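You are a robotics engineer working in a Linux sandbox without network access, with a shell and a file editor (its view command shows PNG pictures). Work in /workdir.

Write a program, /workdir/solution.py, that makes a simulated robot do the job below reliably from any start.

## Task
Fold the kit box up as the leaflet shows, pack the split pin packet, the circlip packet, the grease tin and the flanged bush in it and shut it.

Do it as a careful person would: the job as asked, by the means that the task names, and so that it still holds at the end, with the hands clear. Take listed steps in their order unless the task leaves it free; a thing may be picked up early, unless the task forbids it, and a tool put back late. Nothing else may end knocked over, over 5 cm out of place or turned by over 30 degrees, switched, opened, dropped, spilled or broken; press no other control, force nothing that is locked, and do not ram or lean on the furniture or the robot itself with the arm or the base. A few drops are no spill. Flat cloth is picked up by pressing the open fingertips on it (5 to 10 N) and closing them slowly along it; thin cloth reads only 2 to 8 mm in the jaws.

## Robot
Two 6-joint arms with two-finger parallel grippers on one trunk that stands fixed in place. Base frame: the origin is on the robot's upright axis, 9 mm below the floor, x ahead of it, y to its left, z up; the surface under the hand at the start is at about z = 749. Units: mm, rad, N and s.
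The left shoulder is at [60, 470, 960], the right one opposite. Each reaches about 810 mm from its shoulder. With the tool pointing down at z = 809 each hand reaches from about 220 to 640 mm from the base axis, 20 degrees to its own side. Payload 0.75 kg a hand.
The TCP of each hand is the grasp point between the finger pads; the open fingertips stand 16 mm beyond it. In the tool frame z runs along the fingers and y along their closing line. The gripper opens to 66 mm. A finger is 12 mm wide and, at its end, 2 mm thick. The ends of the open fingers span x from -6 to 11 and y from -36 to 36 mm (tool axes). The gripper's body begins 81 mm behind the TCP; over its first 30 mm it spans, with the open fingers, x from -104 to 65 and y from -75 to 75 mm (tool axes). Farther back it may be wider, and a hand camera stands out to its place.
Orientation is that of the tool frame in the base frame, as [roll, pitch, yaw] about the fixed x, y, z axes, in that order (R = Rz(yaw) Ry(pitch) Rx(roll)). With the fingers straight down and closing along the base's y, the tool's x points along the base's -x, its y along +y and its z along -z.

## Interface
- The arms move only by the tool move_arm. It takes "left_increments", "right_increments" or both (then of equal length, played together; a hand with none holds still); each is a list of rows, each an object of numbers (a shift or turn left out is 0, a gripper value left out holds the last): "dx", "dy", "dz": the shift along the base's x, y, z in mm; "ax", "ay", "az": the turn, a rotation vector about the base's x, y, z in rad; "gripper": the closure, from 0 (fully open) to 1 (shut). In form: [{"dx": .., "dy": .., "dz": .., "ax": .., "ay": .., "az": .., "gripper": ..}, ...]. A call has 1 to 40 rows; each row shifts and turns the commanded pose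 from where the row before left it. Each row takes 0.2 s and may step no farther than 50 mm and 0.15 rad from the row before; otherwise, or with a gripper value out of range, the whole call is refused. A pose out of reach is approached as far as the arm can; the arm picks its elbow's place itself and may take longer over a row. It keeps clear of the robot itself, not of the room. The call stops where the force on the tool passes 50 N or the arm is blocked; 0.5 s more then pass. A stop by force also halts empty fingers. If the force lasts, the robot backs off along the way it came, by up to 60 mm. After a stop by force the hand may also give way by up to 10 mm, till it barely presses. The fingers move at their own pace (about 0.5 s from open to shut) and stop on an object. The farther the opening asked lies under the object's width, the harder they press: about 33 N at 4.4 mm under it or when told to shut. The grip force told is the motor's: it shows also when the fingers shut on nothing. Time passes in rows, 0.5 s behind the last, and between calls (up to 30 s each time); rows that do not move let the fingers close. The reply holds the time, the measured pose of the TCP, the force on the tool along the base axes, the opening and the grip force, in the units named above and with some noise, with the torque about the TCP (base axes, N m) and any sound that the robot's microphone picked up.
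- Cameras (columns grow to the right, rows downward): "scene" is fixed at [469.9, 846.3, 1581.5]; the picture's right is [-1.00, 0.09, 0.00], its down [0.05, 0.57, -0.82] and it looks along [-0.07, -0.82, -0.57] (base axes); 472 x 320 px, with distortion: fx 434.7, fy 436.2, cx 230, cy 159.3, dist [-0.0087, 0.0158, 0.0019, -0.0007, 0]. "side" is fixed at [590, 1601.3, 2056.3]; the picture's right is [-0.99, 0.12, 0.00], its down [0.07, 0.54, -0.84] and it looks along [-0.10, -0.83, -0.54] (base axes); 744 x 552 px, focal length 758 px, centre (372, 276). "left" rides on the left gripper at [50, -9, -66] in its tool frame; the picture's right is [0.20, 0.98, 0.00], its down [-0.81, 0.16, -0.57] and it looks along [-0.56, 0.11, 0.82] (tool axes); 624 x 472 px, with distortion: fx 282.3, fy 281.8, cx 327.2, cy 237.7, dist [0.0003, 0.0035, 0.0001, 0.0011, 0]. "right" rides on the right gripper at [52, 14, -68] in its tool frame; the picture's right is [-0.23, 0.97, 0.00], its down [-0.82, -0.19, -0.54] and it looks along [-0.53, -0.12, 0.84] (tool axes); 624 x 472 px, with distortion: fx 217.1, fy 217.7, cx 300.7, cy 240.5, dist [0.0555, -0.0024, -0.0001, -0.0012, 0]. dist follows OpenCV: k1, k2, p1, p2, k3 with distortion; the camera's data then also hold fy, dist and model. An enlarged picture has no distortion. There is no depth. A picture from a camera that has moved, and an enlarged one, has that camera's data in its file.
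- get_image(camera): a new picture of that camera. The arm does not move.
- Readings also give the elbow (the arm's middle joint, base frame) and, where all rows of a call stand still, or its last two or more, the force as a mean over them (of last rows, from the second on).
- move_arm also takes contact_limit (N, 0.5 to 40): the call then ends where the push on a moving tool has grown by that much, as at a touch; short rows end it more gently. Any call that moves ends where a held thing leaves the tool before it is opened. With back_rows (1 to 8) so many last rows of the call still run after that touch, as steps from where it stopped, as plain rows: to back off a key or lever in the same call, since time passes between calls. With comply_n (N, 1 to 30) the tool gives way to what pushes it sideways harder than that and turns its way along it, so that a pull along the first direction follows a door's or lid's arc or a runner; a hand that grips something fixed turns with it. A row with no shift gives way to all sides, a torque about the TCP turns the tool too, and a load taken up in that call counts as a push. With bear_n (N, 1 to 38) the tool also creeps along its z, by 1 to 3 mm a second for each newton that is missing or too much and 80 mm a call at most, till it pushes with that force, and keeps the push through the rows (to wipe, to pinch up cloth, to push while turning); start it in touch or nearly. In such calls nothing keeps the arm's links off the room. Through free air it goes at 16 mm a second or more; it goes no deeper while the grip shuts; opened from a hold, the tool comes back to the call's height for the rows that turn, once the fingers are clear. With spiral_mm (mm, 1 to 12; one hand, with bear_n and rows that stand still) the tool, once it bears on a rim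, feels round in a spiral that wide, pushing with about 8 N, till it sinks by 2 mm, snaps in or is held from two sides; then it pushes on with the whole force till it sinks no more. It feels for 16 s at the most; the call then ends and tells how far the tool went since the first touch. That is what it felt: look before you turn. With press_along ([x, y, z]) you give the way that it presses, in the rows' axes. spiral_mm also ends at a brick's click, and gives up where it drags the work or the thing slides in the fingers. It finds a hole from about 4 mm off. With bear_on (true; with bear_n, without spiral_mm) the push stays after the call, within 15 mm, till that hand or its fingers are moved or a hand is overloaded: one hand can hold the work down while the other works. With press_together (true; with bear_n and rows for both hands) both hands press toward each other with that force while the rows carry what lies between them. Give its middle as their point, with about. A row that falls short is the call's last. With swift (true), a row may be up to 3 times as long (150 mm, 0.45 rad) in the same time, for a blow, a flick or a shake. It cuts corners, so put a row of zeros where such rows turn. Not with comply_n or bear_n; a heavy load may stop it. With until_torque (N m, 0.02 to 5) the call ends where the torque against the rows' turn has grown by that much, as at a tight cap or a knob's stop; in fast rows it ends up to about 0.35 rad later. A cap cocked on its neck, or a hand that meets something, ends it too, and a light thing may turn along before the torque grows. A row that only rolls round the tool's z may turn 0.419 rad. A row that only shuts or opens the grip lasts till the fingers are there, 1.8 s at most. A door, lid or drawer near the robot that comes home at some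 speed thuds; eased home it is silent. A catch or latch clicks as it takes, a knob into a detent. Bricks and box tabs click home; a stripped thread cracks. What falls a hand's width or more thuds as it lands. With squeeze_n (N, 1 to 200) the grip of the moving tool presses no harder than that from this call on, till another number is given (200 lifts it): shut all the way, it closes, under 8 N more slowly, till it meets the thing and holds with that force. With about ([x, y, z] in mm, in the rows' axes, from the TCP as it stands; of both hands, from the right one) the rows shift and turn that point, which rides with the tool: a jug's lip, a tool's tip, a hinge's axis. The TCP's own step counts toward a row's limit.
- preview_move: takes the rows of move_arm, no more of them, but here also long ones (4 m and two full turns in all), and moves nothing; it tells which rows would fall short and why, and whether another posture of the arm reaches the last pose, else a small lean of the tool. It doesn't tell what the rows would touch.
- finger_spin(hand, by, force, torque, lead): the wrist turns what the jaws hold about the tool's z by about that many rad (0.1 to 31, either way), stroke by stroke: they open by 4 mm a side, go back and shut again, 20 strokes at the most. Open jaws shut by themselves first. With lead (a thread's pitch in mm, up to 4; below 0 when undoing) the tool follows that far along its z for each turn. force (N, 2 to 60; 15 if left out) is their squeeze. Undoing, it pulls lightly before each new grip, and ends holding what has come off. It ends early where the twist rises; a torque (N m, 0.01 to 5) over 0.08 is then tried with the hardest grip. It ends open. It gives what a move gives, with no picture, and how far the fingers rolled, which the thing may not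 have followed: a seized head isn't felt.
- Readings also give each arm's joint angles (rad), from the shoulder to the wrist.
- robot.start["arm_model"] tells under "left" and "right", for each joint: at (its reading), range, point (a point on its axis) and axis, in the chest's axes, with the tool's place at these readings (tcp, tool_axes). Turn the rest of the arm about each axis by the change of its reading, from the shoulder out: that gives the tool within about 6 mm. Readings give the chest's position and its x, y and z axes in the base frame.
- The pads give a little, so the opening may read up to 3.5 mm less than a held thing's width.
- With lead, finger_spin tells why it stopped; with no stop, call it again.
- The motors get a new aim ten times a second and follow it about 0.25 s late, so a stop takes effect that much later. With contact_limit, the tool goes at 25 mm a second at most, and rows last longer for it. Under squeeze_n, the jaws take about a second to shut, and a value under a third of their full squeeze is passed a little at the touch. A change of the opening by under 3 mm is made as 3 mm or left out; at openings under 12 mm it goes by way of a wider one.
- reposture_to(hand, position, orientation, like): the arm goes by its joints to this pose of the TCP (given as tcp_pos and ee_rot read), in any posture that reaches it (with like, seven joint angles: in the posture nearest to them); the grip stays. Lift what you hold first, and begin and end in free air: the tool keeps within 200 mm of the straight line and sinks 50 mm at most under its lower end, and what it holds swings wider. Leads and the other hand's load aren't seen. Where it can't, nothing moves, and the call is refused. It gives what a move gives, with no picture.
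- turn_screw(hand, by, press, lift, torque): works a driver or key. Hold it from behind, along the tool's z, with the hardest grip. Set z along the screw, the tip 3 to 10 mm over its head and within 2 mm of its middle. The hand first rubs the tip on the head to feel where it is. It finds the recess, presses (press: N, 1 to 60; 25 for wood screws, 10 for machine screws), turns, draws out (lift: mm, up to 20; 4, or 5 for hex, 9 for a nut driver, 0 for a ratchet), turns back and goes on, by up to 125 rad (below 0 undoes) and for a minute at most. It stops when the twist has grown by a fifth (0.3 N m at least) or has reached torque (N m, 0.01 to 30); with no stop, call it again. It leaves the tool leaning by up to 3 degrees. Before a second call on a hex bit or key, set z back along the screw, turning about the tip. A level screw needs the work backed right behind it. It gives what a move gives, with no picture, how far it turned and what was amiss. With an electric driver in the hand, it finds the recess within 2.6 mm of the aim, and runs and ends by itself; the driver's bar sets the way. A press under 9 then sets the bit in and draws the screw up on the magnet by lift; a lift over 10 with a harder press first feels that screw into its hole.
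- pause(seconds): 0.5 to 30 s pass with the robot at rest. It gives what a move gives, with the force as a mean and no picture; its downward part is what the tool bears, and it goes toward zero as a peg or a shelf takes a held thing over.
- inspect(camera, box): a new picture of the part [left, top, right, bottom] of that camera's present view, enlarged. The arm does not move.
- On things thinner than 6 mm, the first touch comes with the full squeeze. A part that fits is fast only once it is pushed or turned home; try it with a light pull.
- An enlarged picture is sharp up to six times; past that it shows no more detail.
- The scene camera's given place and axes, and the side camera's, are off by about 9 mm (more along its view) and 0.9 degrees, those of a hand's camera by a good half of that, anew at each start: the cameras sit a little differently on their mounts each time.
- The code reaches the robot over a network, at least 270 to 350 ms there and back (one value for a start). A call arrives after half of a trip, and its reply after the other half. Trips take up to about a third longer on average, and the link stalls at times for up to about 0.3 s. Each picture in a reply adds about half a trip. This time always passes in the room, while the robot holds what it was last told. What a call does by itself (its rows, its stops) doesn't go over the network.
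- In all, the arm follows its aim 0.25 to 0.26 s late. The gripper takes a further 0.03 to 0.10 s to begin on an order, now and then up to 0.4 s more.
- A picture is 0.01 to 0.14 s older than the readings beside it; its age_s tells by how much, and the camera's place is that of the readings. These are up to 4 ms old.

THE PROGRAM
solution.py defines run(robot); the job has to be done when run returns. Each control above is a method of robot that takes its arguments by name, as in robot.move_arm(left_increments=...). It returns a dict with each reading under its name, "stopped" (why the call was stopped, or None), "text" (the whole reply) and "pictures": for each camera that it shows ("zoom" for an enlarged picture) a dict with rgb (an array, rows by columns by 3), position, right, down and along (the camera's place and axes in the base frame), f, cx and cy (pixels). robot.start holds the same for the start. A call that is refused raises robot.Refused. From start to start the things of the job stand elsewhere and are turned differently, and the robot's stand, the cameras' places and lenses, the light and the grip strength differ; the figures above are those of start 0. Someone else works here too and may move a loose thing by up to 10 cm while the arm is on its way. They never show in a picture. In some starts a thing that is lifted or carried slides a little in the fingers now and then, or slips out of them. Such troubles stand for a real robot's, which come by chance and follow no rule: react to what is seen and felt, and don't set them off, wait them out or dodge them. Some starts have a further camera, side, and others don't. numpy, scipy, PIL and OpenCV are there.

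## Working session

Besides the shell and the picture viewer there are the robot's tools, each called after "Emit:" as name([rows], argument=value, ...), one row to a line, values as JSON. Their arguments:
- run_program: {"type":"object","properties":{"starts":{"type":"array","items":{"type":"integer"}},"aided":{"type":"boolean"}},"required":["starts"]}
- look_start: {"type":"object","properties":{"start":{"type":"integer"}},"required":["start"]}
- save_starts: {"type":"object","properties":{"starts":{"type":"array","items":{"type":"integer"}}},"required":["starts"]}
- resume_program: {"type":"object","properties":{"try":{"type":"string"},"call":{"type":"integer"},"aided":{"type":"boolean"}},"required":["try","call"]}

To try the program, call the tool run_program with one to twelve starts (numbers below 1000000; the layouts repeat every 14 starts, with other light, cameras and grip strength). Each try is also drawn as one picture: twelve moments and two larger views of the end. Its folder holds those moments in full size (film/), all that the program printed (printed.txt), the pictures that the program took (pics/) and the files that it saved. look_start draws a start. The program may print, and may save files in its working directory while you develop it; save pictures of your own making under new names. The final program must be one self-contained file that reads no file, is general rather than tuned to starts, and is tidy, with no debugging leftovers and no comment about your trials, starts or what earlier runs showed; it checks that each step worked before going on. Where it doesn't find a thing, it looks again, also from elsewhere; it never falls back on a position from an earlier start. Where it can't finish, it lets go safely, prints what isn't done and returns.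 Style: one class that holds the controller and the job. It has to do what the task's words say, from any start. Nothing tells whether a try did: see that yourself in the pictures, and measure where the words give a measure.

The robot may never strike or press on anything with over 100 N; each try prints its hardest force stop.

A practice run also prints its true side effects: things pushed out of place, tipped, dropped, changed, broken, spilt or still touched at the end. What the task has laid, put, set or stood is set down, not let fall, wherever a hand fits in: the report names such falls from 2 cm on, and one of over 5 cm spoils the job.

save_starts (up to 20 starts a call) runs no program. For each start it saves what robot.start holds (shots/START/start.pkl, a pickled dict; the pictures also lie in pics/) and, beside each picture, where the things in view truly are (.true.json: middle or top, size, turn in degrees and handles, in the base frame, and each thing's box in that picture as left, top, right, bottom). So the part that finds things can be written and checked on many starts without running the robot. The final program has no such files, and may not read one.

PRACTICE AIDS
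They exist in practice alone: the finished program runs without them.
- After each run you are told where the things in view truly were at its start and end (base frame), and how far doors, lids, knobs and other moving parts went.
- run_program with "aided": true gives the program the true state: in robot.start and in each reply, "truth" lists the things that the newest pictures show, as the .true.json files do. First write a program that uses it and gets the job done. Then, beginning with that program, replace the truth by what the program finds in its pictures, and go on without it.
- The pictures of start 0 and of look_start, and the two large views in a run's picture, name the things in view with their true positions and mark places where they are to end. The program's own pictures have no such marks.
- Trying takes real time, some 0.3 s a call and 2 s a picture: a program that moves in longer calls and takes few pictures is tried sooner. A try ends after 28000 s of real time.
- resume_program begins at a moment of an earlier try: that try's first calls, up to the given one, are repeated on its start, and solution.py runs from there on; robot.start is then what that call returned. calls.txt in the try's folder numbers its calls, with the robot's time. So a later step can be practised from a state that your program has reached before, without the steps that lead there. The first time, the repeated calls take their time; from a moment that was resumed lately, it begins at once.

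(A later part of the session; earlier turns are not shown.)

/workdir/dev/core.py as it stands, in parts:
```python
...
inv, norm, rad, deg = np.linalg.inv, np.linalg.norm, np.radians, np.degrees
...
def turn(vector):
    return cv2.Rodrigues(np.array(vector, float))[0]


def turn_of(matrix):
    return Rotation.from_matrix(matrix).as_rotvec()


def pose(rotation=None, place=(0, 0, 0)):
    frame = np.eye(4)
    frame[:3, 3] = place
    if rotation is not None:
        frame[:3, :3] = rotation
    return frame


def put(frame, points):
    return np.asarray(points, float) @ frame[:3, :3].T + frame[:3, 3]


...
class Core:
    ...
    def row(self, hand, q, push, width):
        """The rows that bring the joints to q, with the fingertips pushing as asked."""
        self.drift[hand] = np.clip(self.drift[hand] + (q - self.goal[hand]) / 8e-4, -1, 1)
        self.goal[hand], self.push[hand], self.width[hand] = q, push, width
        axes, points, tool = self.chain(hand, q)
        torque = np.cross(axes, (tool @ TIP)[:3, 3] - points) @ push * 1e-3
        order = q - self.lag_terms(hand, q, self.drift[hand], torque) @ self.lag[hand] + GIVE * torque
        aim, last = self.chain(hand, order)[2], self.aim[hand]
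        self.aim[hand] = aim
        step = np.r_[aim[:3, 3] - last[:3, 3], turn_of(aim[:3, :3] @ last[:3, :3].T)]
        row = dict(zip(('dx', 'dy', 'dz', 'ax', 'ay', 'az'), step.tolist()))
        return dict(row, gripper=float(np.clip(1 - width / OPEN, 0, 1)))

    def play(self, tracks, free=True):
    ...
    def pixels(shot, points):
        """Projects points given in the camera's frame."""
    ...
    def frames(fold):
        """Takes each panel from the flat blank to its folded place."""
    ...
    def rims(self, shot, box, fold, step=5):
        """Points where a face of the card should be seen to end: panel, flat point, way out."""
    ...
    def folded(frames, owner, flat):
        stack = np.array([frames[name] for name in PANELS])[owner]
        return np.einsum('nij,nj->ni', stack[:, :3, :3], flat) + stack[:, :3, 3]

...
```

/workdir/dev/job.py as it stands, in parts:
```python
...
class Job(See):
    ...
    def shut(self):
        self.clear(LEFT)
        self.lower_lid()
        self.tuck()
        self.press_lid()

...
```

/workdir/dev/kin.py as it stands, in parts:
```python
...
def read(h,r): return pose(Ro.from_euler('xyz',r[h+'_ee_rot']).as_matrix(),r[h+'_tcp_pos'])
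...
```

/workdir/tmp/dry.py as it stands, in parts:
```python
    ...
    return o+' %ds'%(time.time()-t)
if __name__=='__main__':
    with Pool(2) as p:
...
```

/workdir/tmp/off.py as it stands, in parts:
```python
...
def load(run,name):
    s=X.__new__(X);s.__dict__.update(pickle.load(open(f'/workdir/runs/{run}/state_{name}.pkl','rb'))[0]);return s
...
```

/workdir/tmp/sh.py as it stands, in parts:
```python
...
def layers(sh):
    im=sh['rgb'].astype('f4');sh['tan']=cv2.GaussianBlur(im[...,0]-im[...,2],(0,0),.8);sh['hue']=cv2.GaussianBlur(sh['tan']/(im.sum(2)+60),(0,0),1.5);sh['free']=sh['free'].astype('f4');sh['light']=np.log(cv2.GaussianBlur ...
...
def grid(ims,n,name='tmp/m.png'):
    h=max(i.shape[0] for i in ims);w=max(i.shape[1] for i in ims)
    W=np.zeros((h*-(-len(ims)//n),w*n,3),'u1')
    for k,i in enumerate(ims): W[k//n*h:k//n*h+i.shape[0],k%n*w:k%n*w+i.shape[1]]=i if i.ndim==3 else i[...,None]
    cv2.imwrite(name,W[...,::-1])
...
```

```bash
cd /workdir; grep -v MARK runs/075_start120/full.txt | cut -c1-170 | grep -v "down:\|ear:" | head -90
```

```text
blank scene 0.83
calibration 17 [1.5 1.6 2.2 2.3 1.9 1.5 1.9 1.6 1.5 2.4 2.9 1.4 1.9 2.5 2.2 3.  1.8]
STEP 0 fold the right side t=110
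   choose r (-1, 20, 0)  18
[69] caught: box[2 0 0] y0 t0 | r [122.2 19.8 2.5] e[ 0.5 -0.2 0.6] F[ 6 0 36] w60 g13
[70] prised: box[-1 0 0] y0 t0 Rs=20 | r [118. 20. 10.7] e[-2.1 0. 0.2] F[11 -1 30] w58 g10
[71] prised: box[-3 0 0] y0 t0 Rs=10 | r [107.8 20. 17.7] e[-7. -0. -2.5] F[ 7 -1 27] w48 g0
[79] look 0.74: box[ 0 -1 0] y0 t0
   choose r (-1, 20, 0)  18
[85] caught: box[1 0 0] y0 t0 | r [120.8 21.4 2.4] e[-0.9 1.4 0.5] F[ 4 -1 26] w59 g10
[86] prised: box[1 0 0] y0 t0 Rfe=-2 Rs=30 | r [118.5 21.2 10.8] e[-1.6 1.2 0.3] F[14 -2 30] w58 g10
[87] prised: box[-1 -3 0] y1 t0 Rs=13 | r [106.8 20.9 17.3] e[-8. 0.9 -2.9] F[ 8 1 26] w46 g0
[95] look 0.72: box[0 0 0] y-0 t0
   choose r (-1, 20, 0)  18
[102] caught: box[2 0 0] y1 t0 | r [119.7 19.6 2.3] e[-1.9 -0.4 0.4] F[ 4 -1 30] w60 g14
[103] prised: box[ 1 -1 0] y1 t0 Rs=33 | r [117.8 19.6 10.5] e[-2.4 -0.4 -0. ] F[13 -2 26] w58 g8
[104] prised: box[-3 -4 0] y3 t0 Rfe=-7 Rs=58 | r [107. 21. 18.9] e[-7.7 1. -1.3] F[13 1 27] w54 g6
[112] look 0.76: box[0 0 0] y-0 t0 Rfe=-1 Rs=24
   choose r (-1, 20, 0, 0)  18
[117] pinched: box[-14 -17 13] y9 t8 Rfe=0 Rs=41 front=3 inner=2 top=2 | r [108. 19.4 30.4] e[ 7. -0.6 -3.5] F[ 8 0 -6] w26 g32
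[118] bent: box[-4 2 1] y1 t0 Rfe=-1 Rs=136 front=0 | r [75.8 20.5 25.1] e[-1.6 0.5 1.9] F[4 0 2] w2 g34
[125] look 0.76: box[0 0 0] y-0 t0 Rs=80
STEP 1 fold the left side t=227
   choose r (1, 0, -20) limits 16
[131] caught: box[-3 0 0] y-0 t0 | r [-122.6 1.9 4.2] e[-0.9 1.9 0.6] F[-1 -1 33] w60 g13
[132] prised: box[0 1 0] y1 t0 Ls=19 | r [-117.6 2. 12.4] e[2.5 2. 0.2] F[-13 0 27] w59 g10
[133] prised: box[0 1 0] y1 t0 Ls=47 | r [-110.6 2.7 22.1] e[4.2 2.7 0.5] F[ 2 0 36] w56 g6
[141] look 0.75: box[0 1 0] y0 t0 Ls=20
   choose r (1, 20, -10, 0) wrist 15
[149] pinched: box[0 1 0] y0 t0 Ls=89 | r [-101.8 20.4 37. ] e[-0.8 0.4 0.2] F[-5 1 0] w2 g32
[150] bent: box[-3 0 0] y0 t0 Lbe=-3 Lfe=-3 Ls=137 | r [-78.6 21.4 25.5] e[-3.3 1.4 0.4] F[-1 -1 2] w2 g33
[157] look 0.60 BAD Ls 48/80: box[0 0 0] y0 t0 Lfe=-1 Ls=80
STEP 2 fold the right back ear t=303
   choose r (1, 40, 0)  18
   choose l ((-40, -100), 15, 0, 90) limits 15
[178] look 0.62: box[0 0 0] y0 t0 Rbe=80 Rs=81
STEP 3 fold the left back ear t=348
   choose r (1, 40, 10) thing 17
[191] look 0.54 BAD Ls 76/82: box[-1 0 0] y-0 t0 Lbe=80 Ls=82
STEP 4 fold the right front ear t=379
   move to [ 398. -188.] -130 [-99, (10, 18)]
   choose r (('side', 1), -40, 1, 15) platform 18
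[203] carried: box[-28 44 0] y-4 t0 | r [75.9 -3.4 29.6] e[-0.6 -0.7 0.6] F[ 3 -2 2] w2 g20
[208] look 0.61: box[0 0 0] y-0 t0
   choose r (-1, 32, 0) platform 17
   choose l ((-80, -160), 15, 0, 135)  18
[233] look 0.58: box[0 0 0] y-0 t0 Rfe=80 Rs=81
STEP 5 fold the left front ear t=465
   move to [ 362. -200.] -150 [2, (6, 9)]
   choose r (('side', 1), 0, -1, 30) platform 16
[245] carried: box[ 30 -19 0] y-20 t0 Rs=78 | r [131.9 -55.2 29.3] e[-1.7 0.2 0.4] F[-2 2 0] w2 g20
[250] look 0.59: box[-1 0 0] y-0 t0
   choose r (-1, 40, 0)  18
   choose l ((80, -160), 15, -60, -45) platform 2
   choose r (-1, 40, 10)  18
   choose l ((80, -160), 25, -60, -45) platform 9
[275] look 0.61: box[-1 1 0] y0 t0 Lfe=80 Ls=82
STEP 6 crease the front wall t=559
   choose r (1, 0, -10) card 11
[287] caught: box[-1 -2 0] y-1 t0 | r [ -0.6 -148.8 3.5] e[-0.6 -4.1 4.2] F[ 3 3 32] w57 g0
[288] prised: box[-3 1 0] y0 t0 | r [ 0.4 -145.9 10.9] e[ 0.4 -2.9 0.1] F[ -4 -10 27] w52 g0
[289] prised: box[-4 6 0] y2 t0 | r [ 1.9 -132.4 21.9] e[ 1.9 2.4 -1.3] F[ 0 -8 33] w50 g0
[297] look 0.60: box[0 0 0] y-0 t0
   move to [ 386. -188.] -150 [4, (5, 5), (7, -99), (7, 11)]
   choose r (('side', -1), 40, 1, 0) limits 16
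[301] carried: box[-22 -3 1] y-1 t1 | r [-125. 40.9 28.7] e[ 0.9 -1.2 -0.6] F[4 0 0] w2 g21
[306] look 0.58: box[ 0 -1 0] y0 t0
   choose r (1, 25, -10) card 12
[314] caught: box[ 0 -1 0] y0 t0 | r [ 22.8 -147.7 3.3] e[-2.2 -3. 3.3] F[ 8 3 28] w57 g0
[315] prised: box[-3 2 0] y1 t0 | r [ 24. -143.8 11.1] e[-1. -0.9 -0.4] F[ -3 -10 26] w52 g0
[316] prised: box[-4 5 0] y2 t0 | r [ 24.8 -133. 22. ] e[-0.2 1.6 -1.8] F[-3 -9 31] w50 g0
[324] look 0.56 BAD Lfe 84/79: box[0 0 0] y-1 t0
   move to [ 374. -200.] -155 [5, (6, 6)]
   choose r (('side', -1), 0, 1, 0) limits 17
[331] carried: box[16 -1 0] y-6 t0 Ls=84 | r [-87.7 7.5 29.3] e[-1. -1.6 -0.1] F[-6 0 -2] w2 g20
[336] look 0.64: box[-1 0 0] y0 t0 Ls=82
   choose r (1, 25, -10) card 12
[343] caught: box[-1 0 0] y0 t0 | r [ 23.8 -148.6 3.2] e[-1.2 -3.9 3.1] F[ 5 3 28] w57 g0
[344] prised: box[-3 3 0] y1 t0 | r [ 25.3 -142.9 11.4] e[ 0.3 -0. -0.2] F[ 0 -8 26] w52 g0
[345] prised: box[-4 3 0] y1 t0 | r [ 26.1 -134.3 22.2] e[ 1.1 0.2 -1.8] F[ -1 -10 31] w50 g0
[353] look 0.60 BAD top 6/1: box[-1 0 0] y0 t0
   choose r (1, 25, -10) card 13
[358] caught: box[-1 0 0] y0 t0 | r [ 24.9 -148.3 3.8] e[-0.1 -3.6 4.5] F[ 5 4 32] w58 g0
[359] prised: box[-2 1 0] y0 t0 | r [ 25.5 -146.7 11.2] e[ 0.5 -3.7 0.4] F[ -2 -11 30] w51 g0
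[360] prised: box[-3 5 0] y1 t0 | r [ 26.8 -134.8 21.9] e[ 1.8 0.1 -1.4] F[-2 -9 31] w50 g0
[368] look 0.52 BAD top 7/0: box[0 0 0] y-0 t0
FAILED 6 crease the front wall
```

```bash
cd /workdir; grep -v MARK runs/075_start117/full.txt | cut -c1-190 | grep -v "down:\|ear:" | sed -n '1,105p'
```

```text
blank scene 0.88
calibration 18 [2.5 2.4 1.6 2.  2.  2.  2.5 2.4 1.1 1.9 2.4 1.5 1.5 1.6 2.5 2.5 1.9 1. ]
STEP 0 fold the right side t=110
   move to [ 374. -200.] -120 [-8, (8, 18)]
   choose r ((0, 40), 0, 0, 0)  18
[72] dragged: box[30 9 0] y-1 t0 | r [111.3 74. 3.9] e[-6.1 -9.5 0.9] F[-11 -3 13] w65 g0
[78] look 0.68: box[ 0 -1 0] y-0 t0
   move to [ 374. -200.] -120 [-8, (8, 18)]
   choose r ((0, 40), 0, 0, 0)  18
[84] dragged: box[28 9 0] y-0 t0 | r [83.3 66.3 3.7] e[-3.6 -7.7 0.7] F[-11 -4 11] w65 g0
[90] look 0.62: box[0 0 0] y-0 t0
   move to [ 374. -200.] -120 [-8, (8, 18)]
   choose r ((0, 40), 0, 0, 0)  18
[96] dragged: box[10 3 0] y-0 t0 | r [54. 58. 3.9] e[-4.7 -6.5 0.9] F[-10 -3 10] w66 g0
[102] look 0.66: box[ 0 -1 0] y-0 t0
   move to [ 374. -200.] -120 [-8, (8, 18)]
   choose r ((0, 40), 0, 0, 0)  18
[107] dragged: box[8 3 0] y-0 t0 | r [44. 55.2 3.9] e[-4.7 -7. 0.9] F[-10 -3 10] w65 g0
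[113] look 0.65: box[0 0 0] y-0 t0
   choose r (1, 0, 0)  18
[121] caught: box[1 0 0] y-0 t0 | r [122.8 -0.5 2.3] e[ 1.1 -0.5 0.4] F[-1 0 22] w57 g1
[122] prised: box[1 0 0] y-0 t0 Rs=19 | r [121. -0.4 10.7] e[ 0.9 -0.4 0.1] F[15 -2 30] w56 g10
[123] prised: box[1 0 0] y1 t0 Rs=44 | r [115. -0.4 19.7] e[ 0.3 -0.4 -0.5] F[18 -2 37] w53 g7
[131] look 0.67: box[ 0 -1 0] y0 t0 Rs=19
   choose r (1, 0, 0, 5) limits 12
[139] pinched: box[-4 2 1] y-1 t0 Rs=84 | r [102.1 1. 40.1] e[-2.2 1. 0.3] F[2 0 1] w2 g30
[140] bent: box[-6 2 0] y-1 t0 Rbe=-2 Rfe=-2 Rs=136 | r [68.6 1. 27.6] e[-4.4 1. 0.4] F[ 5 -1 4] w2 g30
[147] look 0.67: box[0 0 0] y0 t0 Rs=79
STEP 1 fold the left side t=274
   choose r (-1, -20, 20) limits 10
[155] caught: box[1 0 0] y0 t0 | r [-120.6 -21.4 3.2] e[ 1. -1.4 -0.4] F[ 2 1 33] w58 g5
[156] prised: box[3 0 0] y0 t0 Ls=19 | r [-116.4 -21.9 11.6] e[ 3.7 -1.9 -0.6] F[-18 3 22] w56 g9
[157] prised: box[3 0 0] y0 t0 Ls=43 | r [-109.8 -22. 20.5] e[ 4.9 -2. -1. ] F[-17 3 20] w53 g7
[165] look 0.64: box[0 0 0] y-0 t0 Ls=18
   choose r (-1, -20, 20, 0) limits 11
[173] pinched: box[-1 1 0] y1 t0 Ls=89 | r [-102.4 -20.7 39.6] e[-1.4 -0.7 0.1] F[-5 0 0] w2 g33
[174] bent: box[4 0 0] y2 t0 Lbe=-2 Lfe=-2 Ls=136 | r [-68.6 -22.6 27.6] e[ 4.6 -2.6 0.6] F[ 2 0 10] w2 g33
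[181] look 0.58 BAD Rfe -7/-1: box[ 0 -1 0] y0 t0 Ls=79
STEP 2 fold the right back ear t=354
   choose r (1, 40, 0)  18
   choose l ((-80, -160), 0, 0, 45)  18
[207] look 0.49: box[0 0 0] y-0 t0 Rbe=80 Rs=81
STEP 3 fold the left back ear t=405
   move to [ 374. -200.] -150 [1, (13, 18)]
   choose r (('side', 1), 0, 1, 30)  18
[216] carried: box[39 17 1] y-28 t1 front=0 | r [132.7 -31.7 29. ] e[-0.7 -0.5 -0.1] F[-1 1 -2] w2 g20
[221] look 0.57: box[1 0 0] y-0 t0
   choose r (1, 40, 0)  18
   choose l ((-80, -160), 15, 0, 0)  18
[240] look 0.47: box[1 0 0] y-0 t0 Lbe=80 Ls=81
STEP 4 fold the right front ear t=478
   move to [ 398. -188.] -160 [-2, (12, 18)]
   choose r (('side', 1), 0, -1, 30)  18
[253] carried: box[-28 5 0] y-10 t0 Rs=79 | r [ 76.9 -15.6 28.8] e[-1.8 -0.7 -0.2] F[4 1 3] w2 g22
[258] look 0.53: box[0 0 0] y0 t0
   choose r (-1, 40, 0) platform 17
   choose l ((-80, -160), 25, -30, 135)  18
[282] look 0.58: box[0 0 0] y0 t0 Rfe=79 Rs=81
STEP 5 fold the left front ear t=561
   move to [ 374. -212.] -155 [3, (3, 12)]
   choose r (('side', 1), 0, 1, 30)  18
[293] carried: box[32 12 0] y5 t0 | r [136.8 22.7 29.5] e[-1.3 -1.2 0.4] F[-2 -1 1] w2 g21
[298] look 0.56: box[0 0 0] y-0 t0
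   choose r (-1, 40, 0) limits 17
   choose l ((80, -160), 15, -60, -45) platform 6
   choose r (-1, 40, 10) limits 16
   choose l ((80, -160), 25, -60, -45) limits 12
[319] look 0.50: box[0 0 0] y0 t0 Lfe=79 Ls=82 front=-2
STEP 6 crease the front wall t=645
   choose r (1, 0, 0) card 7
[333] caught: box[0 0 0] y0 t0 | r [ -1.6 -149.1 1.7] e[-1.6 -4.4 4. ] F[ 9 6 36] w57 g0
[334] prised: box[0 0 0] y0 t0 | r [ -0.2 -148.8 10.5] e[-0.2 -5.8 1.1] F[ -7 -10 23] w52 g0
[335] prised: box[0 0 0] y0 t0 | r [ 0.1 -141.5 21.7] e[ 0.1 -6.5 -0.5] F[ -5 -11 27] w50 g0
[343] look 0.57: box[1 0 0] y0 t0 front=-0
   choose r (1, 0, -10) card 13
[351] caught: box[1 0 0] y0 t0 | r [ -0.6 -147.7 2.5] e[-0.6 -3. 2. ] F[ 5 2 33] w58 g0
[352] prised: box[1 0 0] y0 t0 | r [ 0.6 -143.9 11.1] e[ 0.6 -1.1 -0.9] F[ -4 -11 24] w52 g0
[353] prised: box[1 0 0] y0 t0 | r [ 1.5 -135.6 21.8] e[ 1.5 -1.2 -2.5] F[ -6 -12 27] w50 g0
[361] look 0.55: box[1 0 0] y-0 t0
   choose r (1, 0, -10) card 14
[366] caught: box[ 1 -1 0] y-0 t0 | r [ 0.7 -147.9 2.3] e[ 0.7 -3.2 1.7] F[ 1 2 35] w59 g0
[367] prised: box[ 1 -1 0] y-0 t0 | r [ 2. -143.7 11.4] e[ 2. -0.9 -0.7] F[-2 -9 25] w54 g0
[368] prised: box[ 1 -1 0] y-0 t0 | r [ 2.7 -134.8 21.9] e[ 2.7 -0.3 -2.5] F[ -1 -10 29] w50 g0
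[376] look 0.58: box[1 0 0] y-0 t0
   choose r (1, 0, -10) card 14
[383] caught: box[1 0 0] y-0 t0 | r [ -2.7 -146.4 2.5] e[-2.7 -1.7 1.4] F[ 5 4 26] w59 g2
[384] prised: box[1 0 0] y-0 t0 inner=12 top=12 | r [ -2.5 -143.3 12.1] e[-2.5 -0.6 -0.5] F[ -7 -12 21] w55 g7
[385] prised: box[1 0 0] y-0 t0 inner=-1 top=10 | r [ -0.5 -132.8 22. ] e[-0.5 1.5 -2.8] F[ -6 -10 27] w50 g0
[393] look 0.60: box[0 0 0] y1 t0
   choose l (-80, 35, 10, -20) limits 17
   choose r ((0, -88), 35, 60, 0) card 15
[403] under: box[0 0 0] y1 t0 inner=5 top=20 | l [ -81.8 -127.3 25.9] e[-1.8 -3.2 -2.5] F[ 0 -6 1] w66 g0
[404] top: box[0 0 0] y1 t0 inner=11 top=70 | l [ -82.4 -105.1 52.2] e[-2.4 -1.1 -3.9] F[ 0 -8 -2] w66 g0
[411] look 0.59: box[0 0 0] y0 t0 inner=1 top=34
STEP 7 lock the front wall t=815
   choose r (-1, 70, 0, -8) platform 5
   choose l (-80, 45, 10, -10) limits 9
   choose r ((20, 10), 25, 60, 180) card 18
[427] front: box[-2 1 0] y-1 t0 front=22 inner=5 top=57 | l [-81.3 -98.3 72.4] e[-1.3 0.1 1.5] F[ 1 -6 1] w66 g0
[428] front: box[-2 1 0] y-1 t0 Lfe=109 Rfe=111 front=93 inner=13 top=59 | l [-81.9 -19.3 90.2] e[-1.9 0.3 9.5] F[ 1 -18 14] w66 g0
[434] look 0.54 BAD inner -4/11 BAD Lfe 79/111 BAD top 79/66 BAD Rfe 79/112: box[1 0 0] y0 t0 Lfe=111 inner=11 top=66
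   choose r (-1, 55, 0, -8) limits 6
lock the front wall: a move fell short (stopped in row 15 (right hand): the force on the tool passed its limit at 62 N (the readings are from after the stop); the commanded pose is now the m
[447] look 0.54 BAD Rfe 112/81 BAD Lfe 111/81 BAD top 65/49 BAD front 91/53: box[0 0 0] y0 t0 Lfe=81 Rfe=81 front=53 inner=9 top=49
   choose r (-1, 70, 0, -8) limits 5
```

```bash
cd /workdir
grep -v MARK runs/075_start117/full.txt | cut -c1-175 | grep -v "down:\|ear:" | sed -n '106,260p' | grep -v "choose\|caught"
```

```text
[465] front: box[0 0 0] y0 t0 | l [-78.1 -85.6 77.1] e[1.9 6.5 9.3] F[-1 6 -2] w66 g0
[466] front: box[0 0 0] y0 t0 Lfe=109 Rfe=108 front=93 inner=22 top=53 | l [-79.2 -14.2 87.9] e[ 0.8 3.3 13. ] F[ 1 -17 14] w66 g0
[472] look 0.53 BAD inner 3/19 BAD Lfe 81/111 BAD top 76/65 BAD Rfe 81/110: box[0 0 0] y-0 t0 Lfe=111 Ls=84 Rfe=110 Rs=84 inner=19 top=65
[479] hook: box[0 0 0] y-0 t0 Lfe=90 Ls=90 Rfe=90 Rs=90 front=90 inner=52 top=98 | r [ 73.7 -58.5 16.9] e[ 1.6 -1.9 2.4] F[ 0 -1 10] w36 g3
[481] hook: box[-1 3 0] y-1 t0 Lfe=92 Rfe=92 inner=70 top=90 | r [ 70. -60.4 17. ] e[-0.7 6.2 4.5] F[ 8 8 21] w26 g32
[486] look 0.65 BAD Rs 84/90 BAD inner 116/110: box[0 0 0] y0 t0 Lfe=90 Rfe=90 inner=110 top=70
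  SOUND 490 heard: click, click
[491] ridge: box[0 0 0] y0 t1 inner=100 top=81 | l [-69.4 -50.9 47.6] e[ 0.4 -2.4 -2.2] F[ 0 4 19] w0 g0
[492] ridge: box[0 0 0] y0 t0 | l [-69.4 -51. 47.3] e[ 0.4 -2.5 -2.5] F[-1 6 27] w0 g0
[493] ridge: box[0 0 2] y0 t1 inner=92 top=88 | l [-69.6 -52.1 46.4] e[ 0.2 -3.6 -3.4] F[ 0 5 31] w0 g0
[499] ridge: box[ 1 -1 1] y0 t1 inner=86 top=93 | l [-71.5 -53.3 45.9] e[-1.7 -4.8 -3.9] F[-1 9 36] w0 g0
lock the front wall: row 1 steps farther than a row can; nothing moved
letting go: a move fell short (stopped in row 3 (left hand): the arm was blocked (hand on something outside); the commanded pose is now the measured one)
[509] look 0.56 BAD top 72/95 BAD inner 110/84: box[0 0 0] y0 t0 inner=84 top=95
STEP 8 fold the right wing t=1051
[522] prised: box[1 0 0] y0 t0 Rw=23 | r [106.3 200.9 10.6] e[-0.2 -0.1 1.5] F[17 -2 37] w57 g9
[523] prised: box[0 0 0] y0 t0 Rw=54 | r [ 99.5 200.8 19.1] e[-1. -0.2 1.2] F[20 -3 44] w52 g10
[531] look 0.57: box[0 0 0] y0 t0 Rw=26
[537] pinched: box[11 -2 0] y0 t0 Rw=93 | r [104.8 199.3 25.9] e[ 8.3 -1.6 -1.5] F[14 -3 16] w2 g33
[538] bent: box[ 0 -1 0] y1 t0 Rw=138 | r [ 74.7 201.3 18.7] e[-2.3 0.3 0.3] F[ 7 -2 5] w2 g33
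[540] flat: box[ 0 -2 0] y2 t0 Rw=168 | r [ 55. 200.2 10.1] e[-0.5 -0.8 0.6] F[-2 2 7] w34 g0
[546] look 0.54: box[0 0 0] y0 t0 Rw=96
STEP 9 fold the left wing t=1123
[555] prised: box[0 0 0] y0 t0 Lw=24 | r [-106.4 188. 12.7] e[0.2 1. 2.7] F[-10 1 29] w58 g9
[556] prised: box[0 0 0] y0 t0 Lw=57 | r [-98.9 188.5 21.3] e[1.6 1.6 2.5] F[14 -4 43] w52 g6
  slip stop 3
[565] look 0.49: box[ 0 -1 0] y0 t0 Lw=26
[573] pinched: box[1 2 0] y1 t0 Lw=79 | r [-104.9 201.3 29.4] e[-3.9 0.4 3.1] F[-6 0 4] w2 g33
[574] bent: box[-2 9 0] y2 t0 Lw=141 | r [-85. 208. 19.4] e[-7.6 7.1 1.4] F[ 6 -1 13] w2 g33
[576] flat: box[1 5 0] y0 t0 Lw=172 | r [-61.8 204.4 10.7] e[-5.5 3.4 1.4] F[-1 1 23] w34 g0
[582] look 0.46 BAD Lw 94/101: box[0 0 0] y0 t0 Lw=101
STEP 10 raise the back wall t=1212
   move to [ 326. -140.] -150 [-99, (4, 17)]
[589] carried: box[ 12 -85 2] y1 t1 | r [-90.2 -85.7 29.1] e[ 0.2 3.6 -0.4] F[3 2 1] w2 g20
[594] look 0.48: box[-1 0 0] y0 t0
[614] prised: box[-1 0 0] y0 t0 flap=26 | r [ -0.4 262.3 10.9] e[-0.4 -0.7 1.3] F[-1 8 24] w59 g10
[615] prised: box[-1 0 0] y0 t0 flap=58 | r [ -0.4 255.4 19.4] e[-0.4 -1.5 1. ] F[ 8 6 38] w53 g6
[624] look 0.45: box[1 0 0] y1 t0 flap=28
[632] pinched: box[1 0 0] y1 t0 flap=78 | r [ 23.5 258.6 26.9] e[-1.5 0.8 1.7] F[-3 2 -1] w2 g33
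[633] bent: box[1 0 1] y1 t1 flap=98 | r [ 23.5 251.4 26.7] e[-1.5 0.6 1.4] F[-3 0 0] w2 g33
[634] back: box[ 2 -2 3] y-1 t2 flap=43 inner=87 lid=23 top=92 | r [ 26.4 213.2 137.8] e[ 1.4 -1.8 -1.5] F[-7 -3 -7] w2 g33
[635] back: box[ 6 -8 4] y-4 t2 Lbe=88 Ls=89 flap=44 inner=93 lid=30 top=86 | r [ 24.4 18.4 193.3] e[-0.6 5.6 2.6] F[0 4 0] w2 g33
[645] look 0.51 BAD top 95/86 BAD inner 84/93: box[0 0 0] y0 t0 Lbe=80 back=20 flap=49 lid=10
   move to [ 314. -104.] -155 [1, (2, 17)]
[653] carried: box[ 4 -14 2] y10 t1 | r [-96.9 -31.6 29.3] e[ 0.6 1.4 -0.2] F[3 2 0] w2 g20
[658] look 0.47: box[-1 -1 0] y-0 t0
[674] pinched: box[-1 -1 1] y-0 t1 Rw=76 flap=81 | r [ -0.9 224.7 107.8] e[-0.9 0.1 0.7] F[2 1 0] w2 g33
[675] bent: box[ 0 -1 1] y-0 t1 flap=99 | r [ -0.7 217.6 104. ] e[-0.7 -1.1 0.3] F[2 1 0] w2 g33
[676] back: box[ 0 -2 1] y-0 t1 flap=43 lid=19 | r [ -0.3 214.2 139.5] e[-0.3 -0.7 1. ] F[-5 -3 -4] w2 g33
[677] back: box[ 1 -2 0] y-1 t0 Lbe=88 back=77 flap=42 inner=96 lid=31 top=83 | r [ -0.3 15.8 189.6] e[-0.3 2.3 -0.6] F[2 4 0] w2 g34
[687] look 0.52 BAD Rw 88/76: box[0 0 0] y-0 t0 Lbe=82 flap=49 lid=12
STEP 11 pack part 1 of 4 t=1441
   scan 0.68 [(array([463., 188.]), array([48., 50.]), True), (array([429., 132.]), array([41., 41.]), True), (array([547., 153.]), array([39., 65.]), False), (array([513.,  9
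   move to [302. -80.] -155 [6, (0, 4), (1, 5), (1, 2), (1, -99), (1, 12)]
[705] carried: box[ 0 -28 1] y1 t0 Rbe=82 back=27 | r [ 3.3 -96.1 27.1] e[ 3.1 0.1 -2.3] F[1 1 0] w9 g22
[710] look 0.47: box[0 0 0] y0 t0
   part [462.8 188.8] [47.4 48.8]
[726] grip: box[0 0 0] y0 t0 | l [-259.3 -175.5 10.1] e[-0.2 0.3 0.6] F[ 1 -1 2] w47 g9
[733] laid: box[0 0 0] y0 t0 | l [ 0.4 30.8 15.4] e[ 0.4 -1.2 -1.6] F[ 0 -1 1] w47 g10
STEP 12 pack part 2 of 4 t=1538
   part [428.5 127.7] [38.9 38.9]
[747] grip: box[0 0 0] y0 t0 | l [-201.6 -134.9 8.6] e[ 0.9 -0.3 -0.9] F[ 1 -2 4] w31 g10
[754] laid: box[0 0 0] y0 t0 | l [ 0. -25.1 10. ] e[ 0. -2.1 -2.3] F[1 0 2] w31 g10
STEP 13 pack part 3 of 4 t=1577
   part [546.4 154.6] [39.3 64. ]
[767] grip: box[0 0 0] y0 t0 | l [-320.9 -110.3 7.6] e[ 0.1 -0.3 -1.9] F[ 1 -1 1] w37 g7
[773] laid: box[0 0 0] y0 t0 | l [-52.9 4.7 8. ] e[ 1.1 -0.3 -1. ] F[0 0 0] w37 g6
STEP 14 pack part 4 of 4 t=1619
   move to [302. -80.] -165 [5, (0, 2), (1, 7)]
[788] carried: box[-3 0 0] y-8 t0 inner=98 | r [-12. -67.2 29.7] e[ 0.6 -1.4 0.2] F[2 0 0] w9 g21
[793] look 0.41: box[ 0 -1 0] y-0 t0
   part [512.6  92.6] [42.5 51.1]
[809] grip: box[ 0 -1 0] y-0 t0 | l [-250.6 -102.4 7.2] e[ 0. -0.3 -2.3] F[-1 1 0] w40 g7
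[816] laid: box[ 0 -1 0] y-0 t0 | l [53.8 3.9 15.3] e[-0.2 -1.1 -1.3] F[ 0 -2 4] w40 g7
STEP 15 shut the lid t=1705
[834] lid: box[ 0 -1 0] y-0 t0 Lbe=88 lid=24 | r [ 74.8 75.9 152.9] e[-0.2 5.7 -3.8] F[ 2 3 -1] w0 g0
[835] lid: box[ 0 -1 3] y-0 t3 lid=42 | r [ 72.3 1.5 127.5] e[-2.7 11.5 9.1] F[17 21 27] w0 g0
[841] look 0.21 BAD lid 47/42 BAD flap 33/49 BAD Rbe 90/104: box[-3 -2 4] y0 t3 Rbe=104 Rs=88 Rw=75
[846] took: box[-6 -7 0] y-1 t0 back=91 flap=75 | l [-60.2 -25.6 163.2] e[-0.2 1.1 0.5] F[-1 1 4] w50 g0
[848] took: box[-6 -7 0] y-1 t0 Rbe=90 flap=77 | l [-60.1 -25.9 162.5] e[-0.1 0.8 -0.1] F[0 1 3] w50 g0
[852] look 0.34 BAD flap 50/77 BAD Rbe 104/90: box[-1 -1 0] y-0 t0
[859] stop: box[-1 -1 0] y-0 t0 | r [-60.1 85.2 1.8] e[-0.1 0.7 1.3] F[ 8 5 25] w65 g0
[863] look 0.36: box[-1 0 0] y-0 t0
[865] tuck: box[-1 0 0] y-0 t0 back=86 flap=55 lid=46 | l [-54.7 -34.8 132.9] e[ 5.3 8.1 12.3] F[0 0 9] w51 g3
[866] tuck: box[-1 0 0] y-0 t0 back=85 | l [-55.5 -30.2 132.9] e[ 4.5 10.5 25.4] F[ 4 -13 20] w51 g4
[867] tuck: box[-1 0 0] y-0 t0 | l [-55.9 -27.3 133.7] e[ 4.1 11. 36.9] F[ 6 -22 27] w51 g4
[868] tuck: box[-1 0 0] y-0 t0 | l [-56.3 -28.3 131.7] e[ 3.7 12.8 46. ] F[ 5 -25 34] w52 g5
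shut the lid: a move fell short (stopped in row 6 (left hand): the force on the tool passed its limit at 50 N (the readings are from after the stop); the commanded pose is now
[877] look 0.05 BADPOSE [-47.2 7.1] -10.5 BAD lid 41/29 BAD back 90/76 BAD flap 77/53: box[0 0 0] y0 t0 Rbe=88 back=76 lid=29
[891] lid: box[0 0 0] y0 t0 Lbe=86 Rw=78 lid=24 | r [ 78.8 68.2 157.5] e[ 3.8 -2. 0.8] F[-1 -2 0] w0 g0
[892] lid: box[0 0 0] y0 t0 Rbe=86 | r [ 77.8 -9.9 120.1] e[2.8 0. 1.7] F[1 2 1] w0 g0
[898] look 0.27 BAD lid 13/24: box[0 0 0] y0 t0
[901] took: box[0 0 0] y0 t0 | l [-60.1 7.2 192.8] e[-0.1 -0.6 -3.7] F[-4 6 0] w50 g0
[903] took: box[0 0 0] y0 t0 | l [-60.1 7.2 192.7] e[-0.1 -0.6 -3.7] F[-3 5 -1] w50 g0
[907] look 0.26 BAD flap 40/53: box[-1 -1 0] y0 t0
[914] stop: box[ 0 -2 0] y0 t0 Lbe=80 Rbe=80 back=0 lid=22 | r [-59.5 81.8 4.1] e[ 0.5 -2.7 3.6] F[ 5 6 34] w66 g1
[918] look 0.27 BAD Lbe 86/80 BAD back 80/0: box[-1 -2 0] y0 t0
[920] tuck: box[-1 -2 0] y0 t0 | l [-57.7 -38.9 122.2] e[2.3 4. 1.5] F[0 0 1] w50 g0
[921] tuck: box[-1 -2 0] y0 t0 | l [-56.5 -35.2 109. ] e[3.5 5.5 1.5] F[ 2 -2 2] w50 g0
[922] tuck: box[-1 -2 0] y0 t0 | l [-54.3 -33. 97.5] e[5.7 5.3 0.6] F[ 1 -3 1] w50 g0
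[923] tuck: box[-1 -2 0] y0 t0 | l [-53.3 -33.9 86.4] e[6.7 7.2 0.6] F[-1 0 2] w50 g0
[924] tuck: box[-1 -2 0] y0 t0 | l [-54.5 -38.3 73. ] e[5.5 5.6 0.9] F[1 0 2] w50 g0
```

View /workdir/runs/075_start117/film.png

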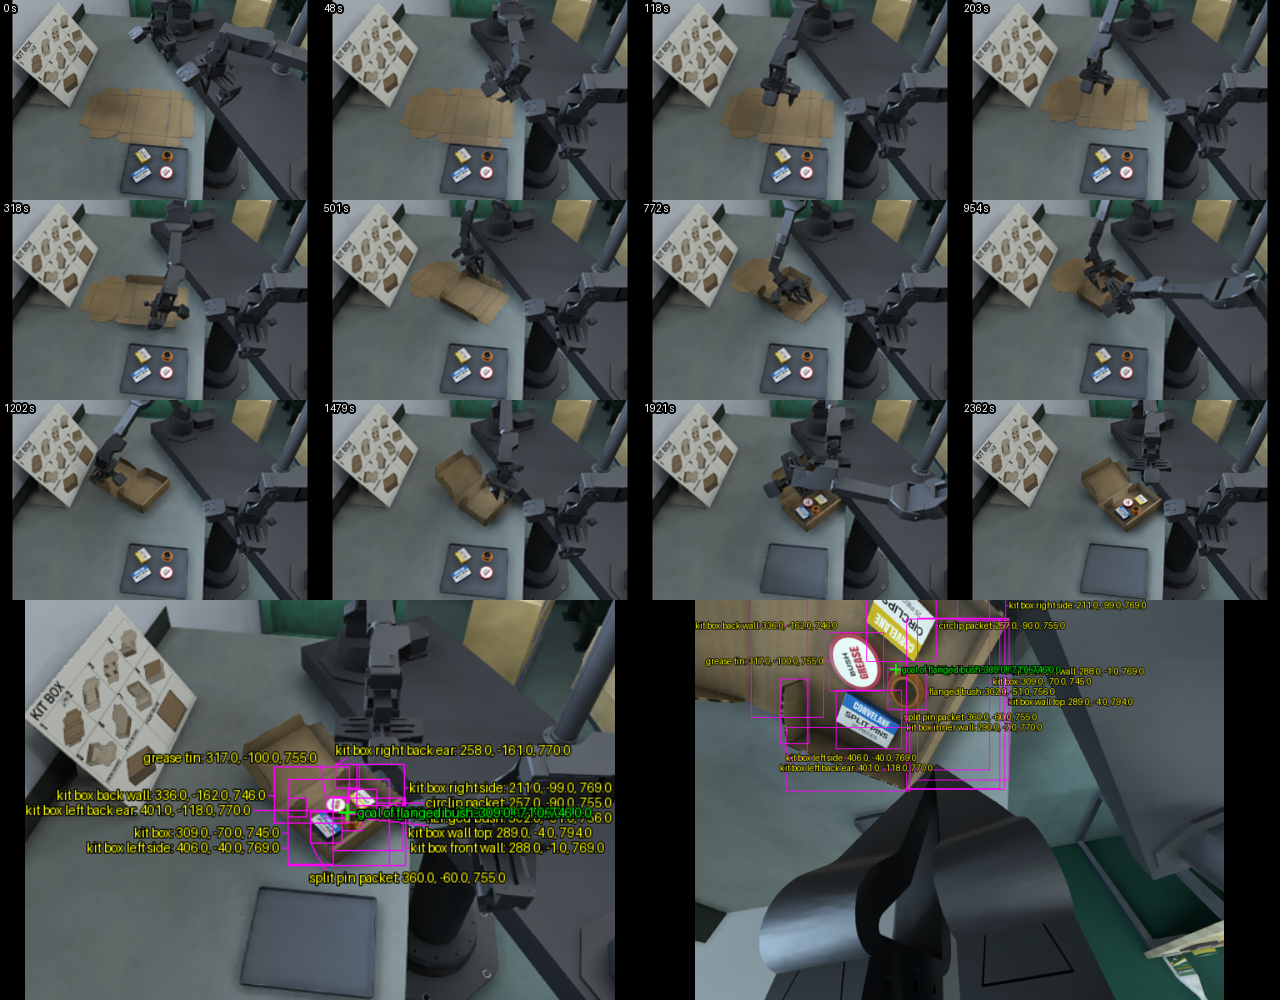

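```bash
cd /workdir; ls runs/075_start117 | tr '\n' ' '; cat tmp/off.py tmp/sh.py | head -60; du -sh runs
```

```text
calls.txt film film.png full.txt lag.pkl log_0078_look.pkl log_0090_look.pkl log_0102_look.pkl log_0113_look.pkl log_0131_look.pkl log_0147_look.pkl log_0165_look.pkl log_0181_look.pkl log_0207_look.pkl log_0221_look.pkl log_0240_look.pkl log_0258_look.pkl log_0282_look.pkl log_0298_look.pkl log_0319_look.pkl log_0343_look.pkl log_0361_look.pkl log_0376_look.pkl log_0393_look.pkl log_0411_look.pkl log_0434_look.pkl log_0447_look.pkl log_0472_look.pkl log_0486_look.pkl log_0509_look.pkl log_0531_look.pkl log_0546_look.pkl log_0565_look.pkl log_0582_look.pkl log_0594_look.pkl log_0624_look.pkl log_0645_look.pkl log_0658_look.pkl log_0687_look.pkl log_0696_scan.pkl log_0710_look.pkl log_0719_near.pkl log_0736_laid.pkl log_0742_near.pkl log_0757_laid.pkl log_0761_near.pkl log_0776_laid.pkl log_0793_look.pkl log_0802_near.pkl log_0819_laid.pkl log_0841_look.pkl log_0852_look.pkl log_0863_look.pkl log_0877_look.pkl log_0898_look.pkl log_0907_look.pkl log_0918_look.pkl log_0936_look.pkl log_0948_look.pkl log_0966_look.pkl log_0975_look.pkl log_0985_look.pkl log_1002_look.pkl log_1014_look.pkl log_1031_look.pkl log_1041_look.pkl log_1052_look.pkl log_1067_look.pkl log_1078_look.pkl pics printed.txt solution.py state_0.pkl state_1.pkl state_10.pkl state_11.pkl state_12.pkl state_13.pkl state_14.pkl state_15.pkl state_2.pkl state_3.pkl state_4.pkl state_5.pkl state_6.pkl state_7.pkl state_8.pkl state_9.pkl state_behind.pkl state_stop.pkl state_tucked.pkl v1053_c.png v1059_c.png v405_t.png v864_c.png v919_c.png v925_c.png v986_c.png v992_c.png import sys;sys.path[:0]=['/workdir/dev']
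from dbg import *
def load(run,name):
    s=X.__new__(X);s.__dict__.update(pickle.load(open(f'/workdir/runs/{run}/state_{name}.pkl','rb'))[0]);return s
np.set_printoptions(precision=2)
import sys,time;sys.path[:0]=['/workdir/dev','/workdir/tmp']
from off import *
def layers(sh):
    im=sh['rgb'].astype('f4');sh['tan']=cv2.GaussianBlur(im[...,0]-im[...,2],(0,0),.8);sh['hue']=cv2.GaussianBlur(sh['tan']/(im.sum(2)+60),(0,0),1.5);sh['free']=sh['free'].astype('f4');sh['light']=np.log(cv2.GaussianBlur(im.sum(2),(0,0),.7)+30);return sh
def shots(n):
    from tr import truth
    S,T=pickle.load(open(f'/workdir/runs/074_start{n}/shots.pkl','rb'));T={**truth(n%14),**truth(n%14+14),**T};return load(f'074_start{n}','cal'),[layers(x) for x in S],T
NS=[98,99,101,103,105,108,111]
def grid(ims,n,name='tmp/m.png'):
    h=max(i.shape[0] for i in ims);w=max(i.shape[1] for i in ims)
    W=np.zeros((h*-(-len(ims)//n),w*n,3),'u1')
    for k,i in enumerate(ims): W[k//n*h:k//n*h+i.shape[0],k%n*w:k%n*w+i.shape[1]]=i if i.ndim==3 else i[...,None]
    cv2.imwrite(name,W[...,::-1])
def warp(s,sh,P):
    L=put(inv(sh['pose']),P);m=s.pixels(sh,L).astype('f4');return cv2.remap(sh['rgb'],m[...,0],m[...,1],1)*(L[...,2:]>0).astype('u1')
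1.1G	runs
```

```bash
cd /workdir; sed -n '498,505p' runs/075_start117/calls.txt | cut -c1-250; python3 - <<'E'
import pickle,numpy as np
np.set_printoptions(precision=3,suppress=True,linewidth=200)
f=open('runs/075_start117/lag.pkl','rb')
while 1:
    try: d=pickle.load(f)
    except EOFError: break
    if 487<=d['n']<=503 and d['h']=='left': print(d['n'],d['q'],d['e'],d['p'])
E
```

```text
498 1038.8 s move_arm
499 1040.6 s move_arm
500 1042.5 s move_arm
501 1044.0 s move_arm
502 1046.5 s move_arm
503 1047.9 s move_arm
504 1050.7 s move_arm
505 1051.0 s inspect
487 [-0.968  0.931  0.831 -0.309  0.619 -1.161] [-0.004 -0.02   0.011  0.004 -0.009 -0.008] [0. 0. 0.]
488 [-0.967  1.05   0.882 -0.405  0.45  -1.063] [-0.004 -0.02   0.002  0.007 -0.004 -0.01 ] [0. 0. 0.]
489 [-0.967  1.051  0.881 -0.405  0.45  -1.063] [-0.004 -0.02   0.011  0.007 -0.012 -0.011] [0. 0. 0.]
490 [-0.967  1.06   0.887 -0.41   0.445 -1.044] [-0.004 -0.044 -0.002 -0.01  -0.025 -0.003] [  0.   0. -12.]
491 [-0.968  1.06   0.886 -0.401  0.45  -1.052] [-0.004 -0.062 -0.013 -0.01  -0.032 -0.012] [ -0.  -0. -18.]
492 [-0.967  1.06   0.888 -0.405  0.448 -1.051] [-0.004 -0.085 -0.022 -0.024 -0.045 -0.012] [ -0.  -0. -24.]
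493 [-0.967  1.06   0.888 -0.401  0.454 -1.057] [-0.003 -0.108 -0.032 -0.028 -0.051 -0.018] [ -0.  -0. -30.]
494 [-0.968  1.051  0.892 -0.393  0.449 -1.065] [-0.004  0.011  0.017  0.012 -0.012 -0.011] [0. 0. 0.]
495 [-0.968  0.967  0.851 -0.335  0.566 -1.129] [-0.004  0.02   0.002  0.004 -0.003 -0.002] [0. 0. 0.]
498 [-0.964  1.048  0.887 -0.424  0.448 -1.035] [-0.001 -0.022  0.007 -0.011 -0.005  0.014] [0. 0. 0.]
499 [-0.962  1.059  0.888 -0.405  0.461 -1.054] [ 0.001 -0.117 -0.036 -0.035 -0.048 -0.016] [ -0.  -0. -32.]
502 [-0.965  1.051  0.869 -0.388  0.482 -1.074] [ 0.002  0.014  0.002 -0.004 -0.006  0.001] [0. 0. 0.]
503 [-0.959  0.994  0.897 -0.339  0.545 -1.124] [-0.003  0.019  0.003 -0.003 -0.003  0.001] [0. 0. 0.]
```

```bash
cd /workdir; python3 - <<'E'
s=open('dev/core.py').read()
s=s.replace("""        self.aim[hand] = aim
        step = np.r_[aim[:3, 3] - last[:3, 3], turn_of(aim[:3, :3] @ last[:3, :3].T)]
""","""        step = np.r_[aim[:3, 3] - last[:3, 3], turn_of(aim[:3, :3] @ last[:3, :3].T)]
        step /= max(1, norm(step[:3]) / 45, norm(step[3:]) / .14)
        self.aim[hand] = pose(turn(step[3:]) @ last[:3, :3], last[:3, 3] + step[:3])
""")
open('dev/core.py','w').write(s)
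E
cat > tmp/lk.py <<'E'
from sh import *
import glob
def loadlog(f):
    d=pickle.load(open(f,'rb'));run=f.split('/')[-2];st=sorted(glob.glob(f'/workdir/runs/{run}/state_*.pkl'))[0].split('state_')[1][:-4];s=load(run,st)
    for x in d['shots']:
        im=cv2.imdecode(x['png'],-1);x['rgb']=np.ascontiguousarray(im[...,:3]);x['free']=im[...,3];layers(x)
    s.box,s.fold,s.tray=d['box'],dict(d['fold']),d['tray'];return s,d
def draw(s,sh,box=None,fold=None,col=(0,255,0),im=None):
    im=sh['rgb'].copy() if im is None else im;box=s.box if box is None else box;fold=fold or s.fold
    o,fl,_=s.rims(sh,box,fold,step=4)[:3]
    for p in s.pixels(sh,put(inv(sh['pose'])@box,s.folded(s.frames(fold),o,fl))):
        if np.abs(p).max()<3000: cv2.circle(im,tuple((p*16).astype(int).tolist()),10,col,-1,cv2.LINE_AA,4)
    return im
if __name__=='__main__':
    ims=[]
    for f in sys.argv[1:]:
        s,d=loadlog(f);print([(x['name'],x['rgb'].shape) for x in d['shots']])
        for x in d['shots']:
            im=(x['rgb']*(.6+.4*x['free'][...,None])).astype('u1');ims.append(cv2.resize(im,(500,350),interpolation=cv2.INTER_AREA))
        ims+=[np.zeros((1,1,3),'u1')]*(4-len(d['shots']))
    grid(ims,4)
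E
python3 tmp/lk.py runs/075_start120/log_0157_look.pkl runs/075_start117/log_0434_look.pkl runs/075_start117/log_0841_look.pkl runs/075_start114/log_0212_look.pkl
```

```text
[('scene', (319, 472, 3)), ('side', (552, 744, 3)), ('right', (472, 624, 3))]
[('scene', (319, 472, 3)), ('side', (552, 744, 3)), ('left', (472, 624, 3)), ('right', (472, 624, 3))]
[('scene', (319, 472, 3)), ('side', (552, 744, 3)), ('left', (472, 624, 3)), ('right', (472, 624, 3))]
[('scene', (319, 472, 3)), ('side', (552, 744, 3)), ('left', (472, 624, 3)), ('right', (472, 624, 3))]
```

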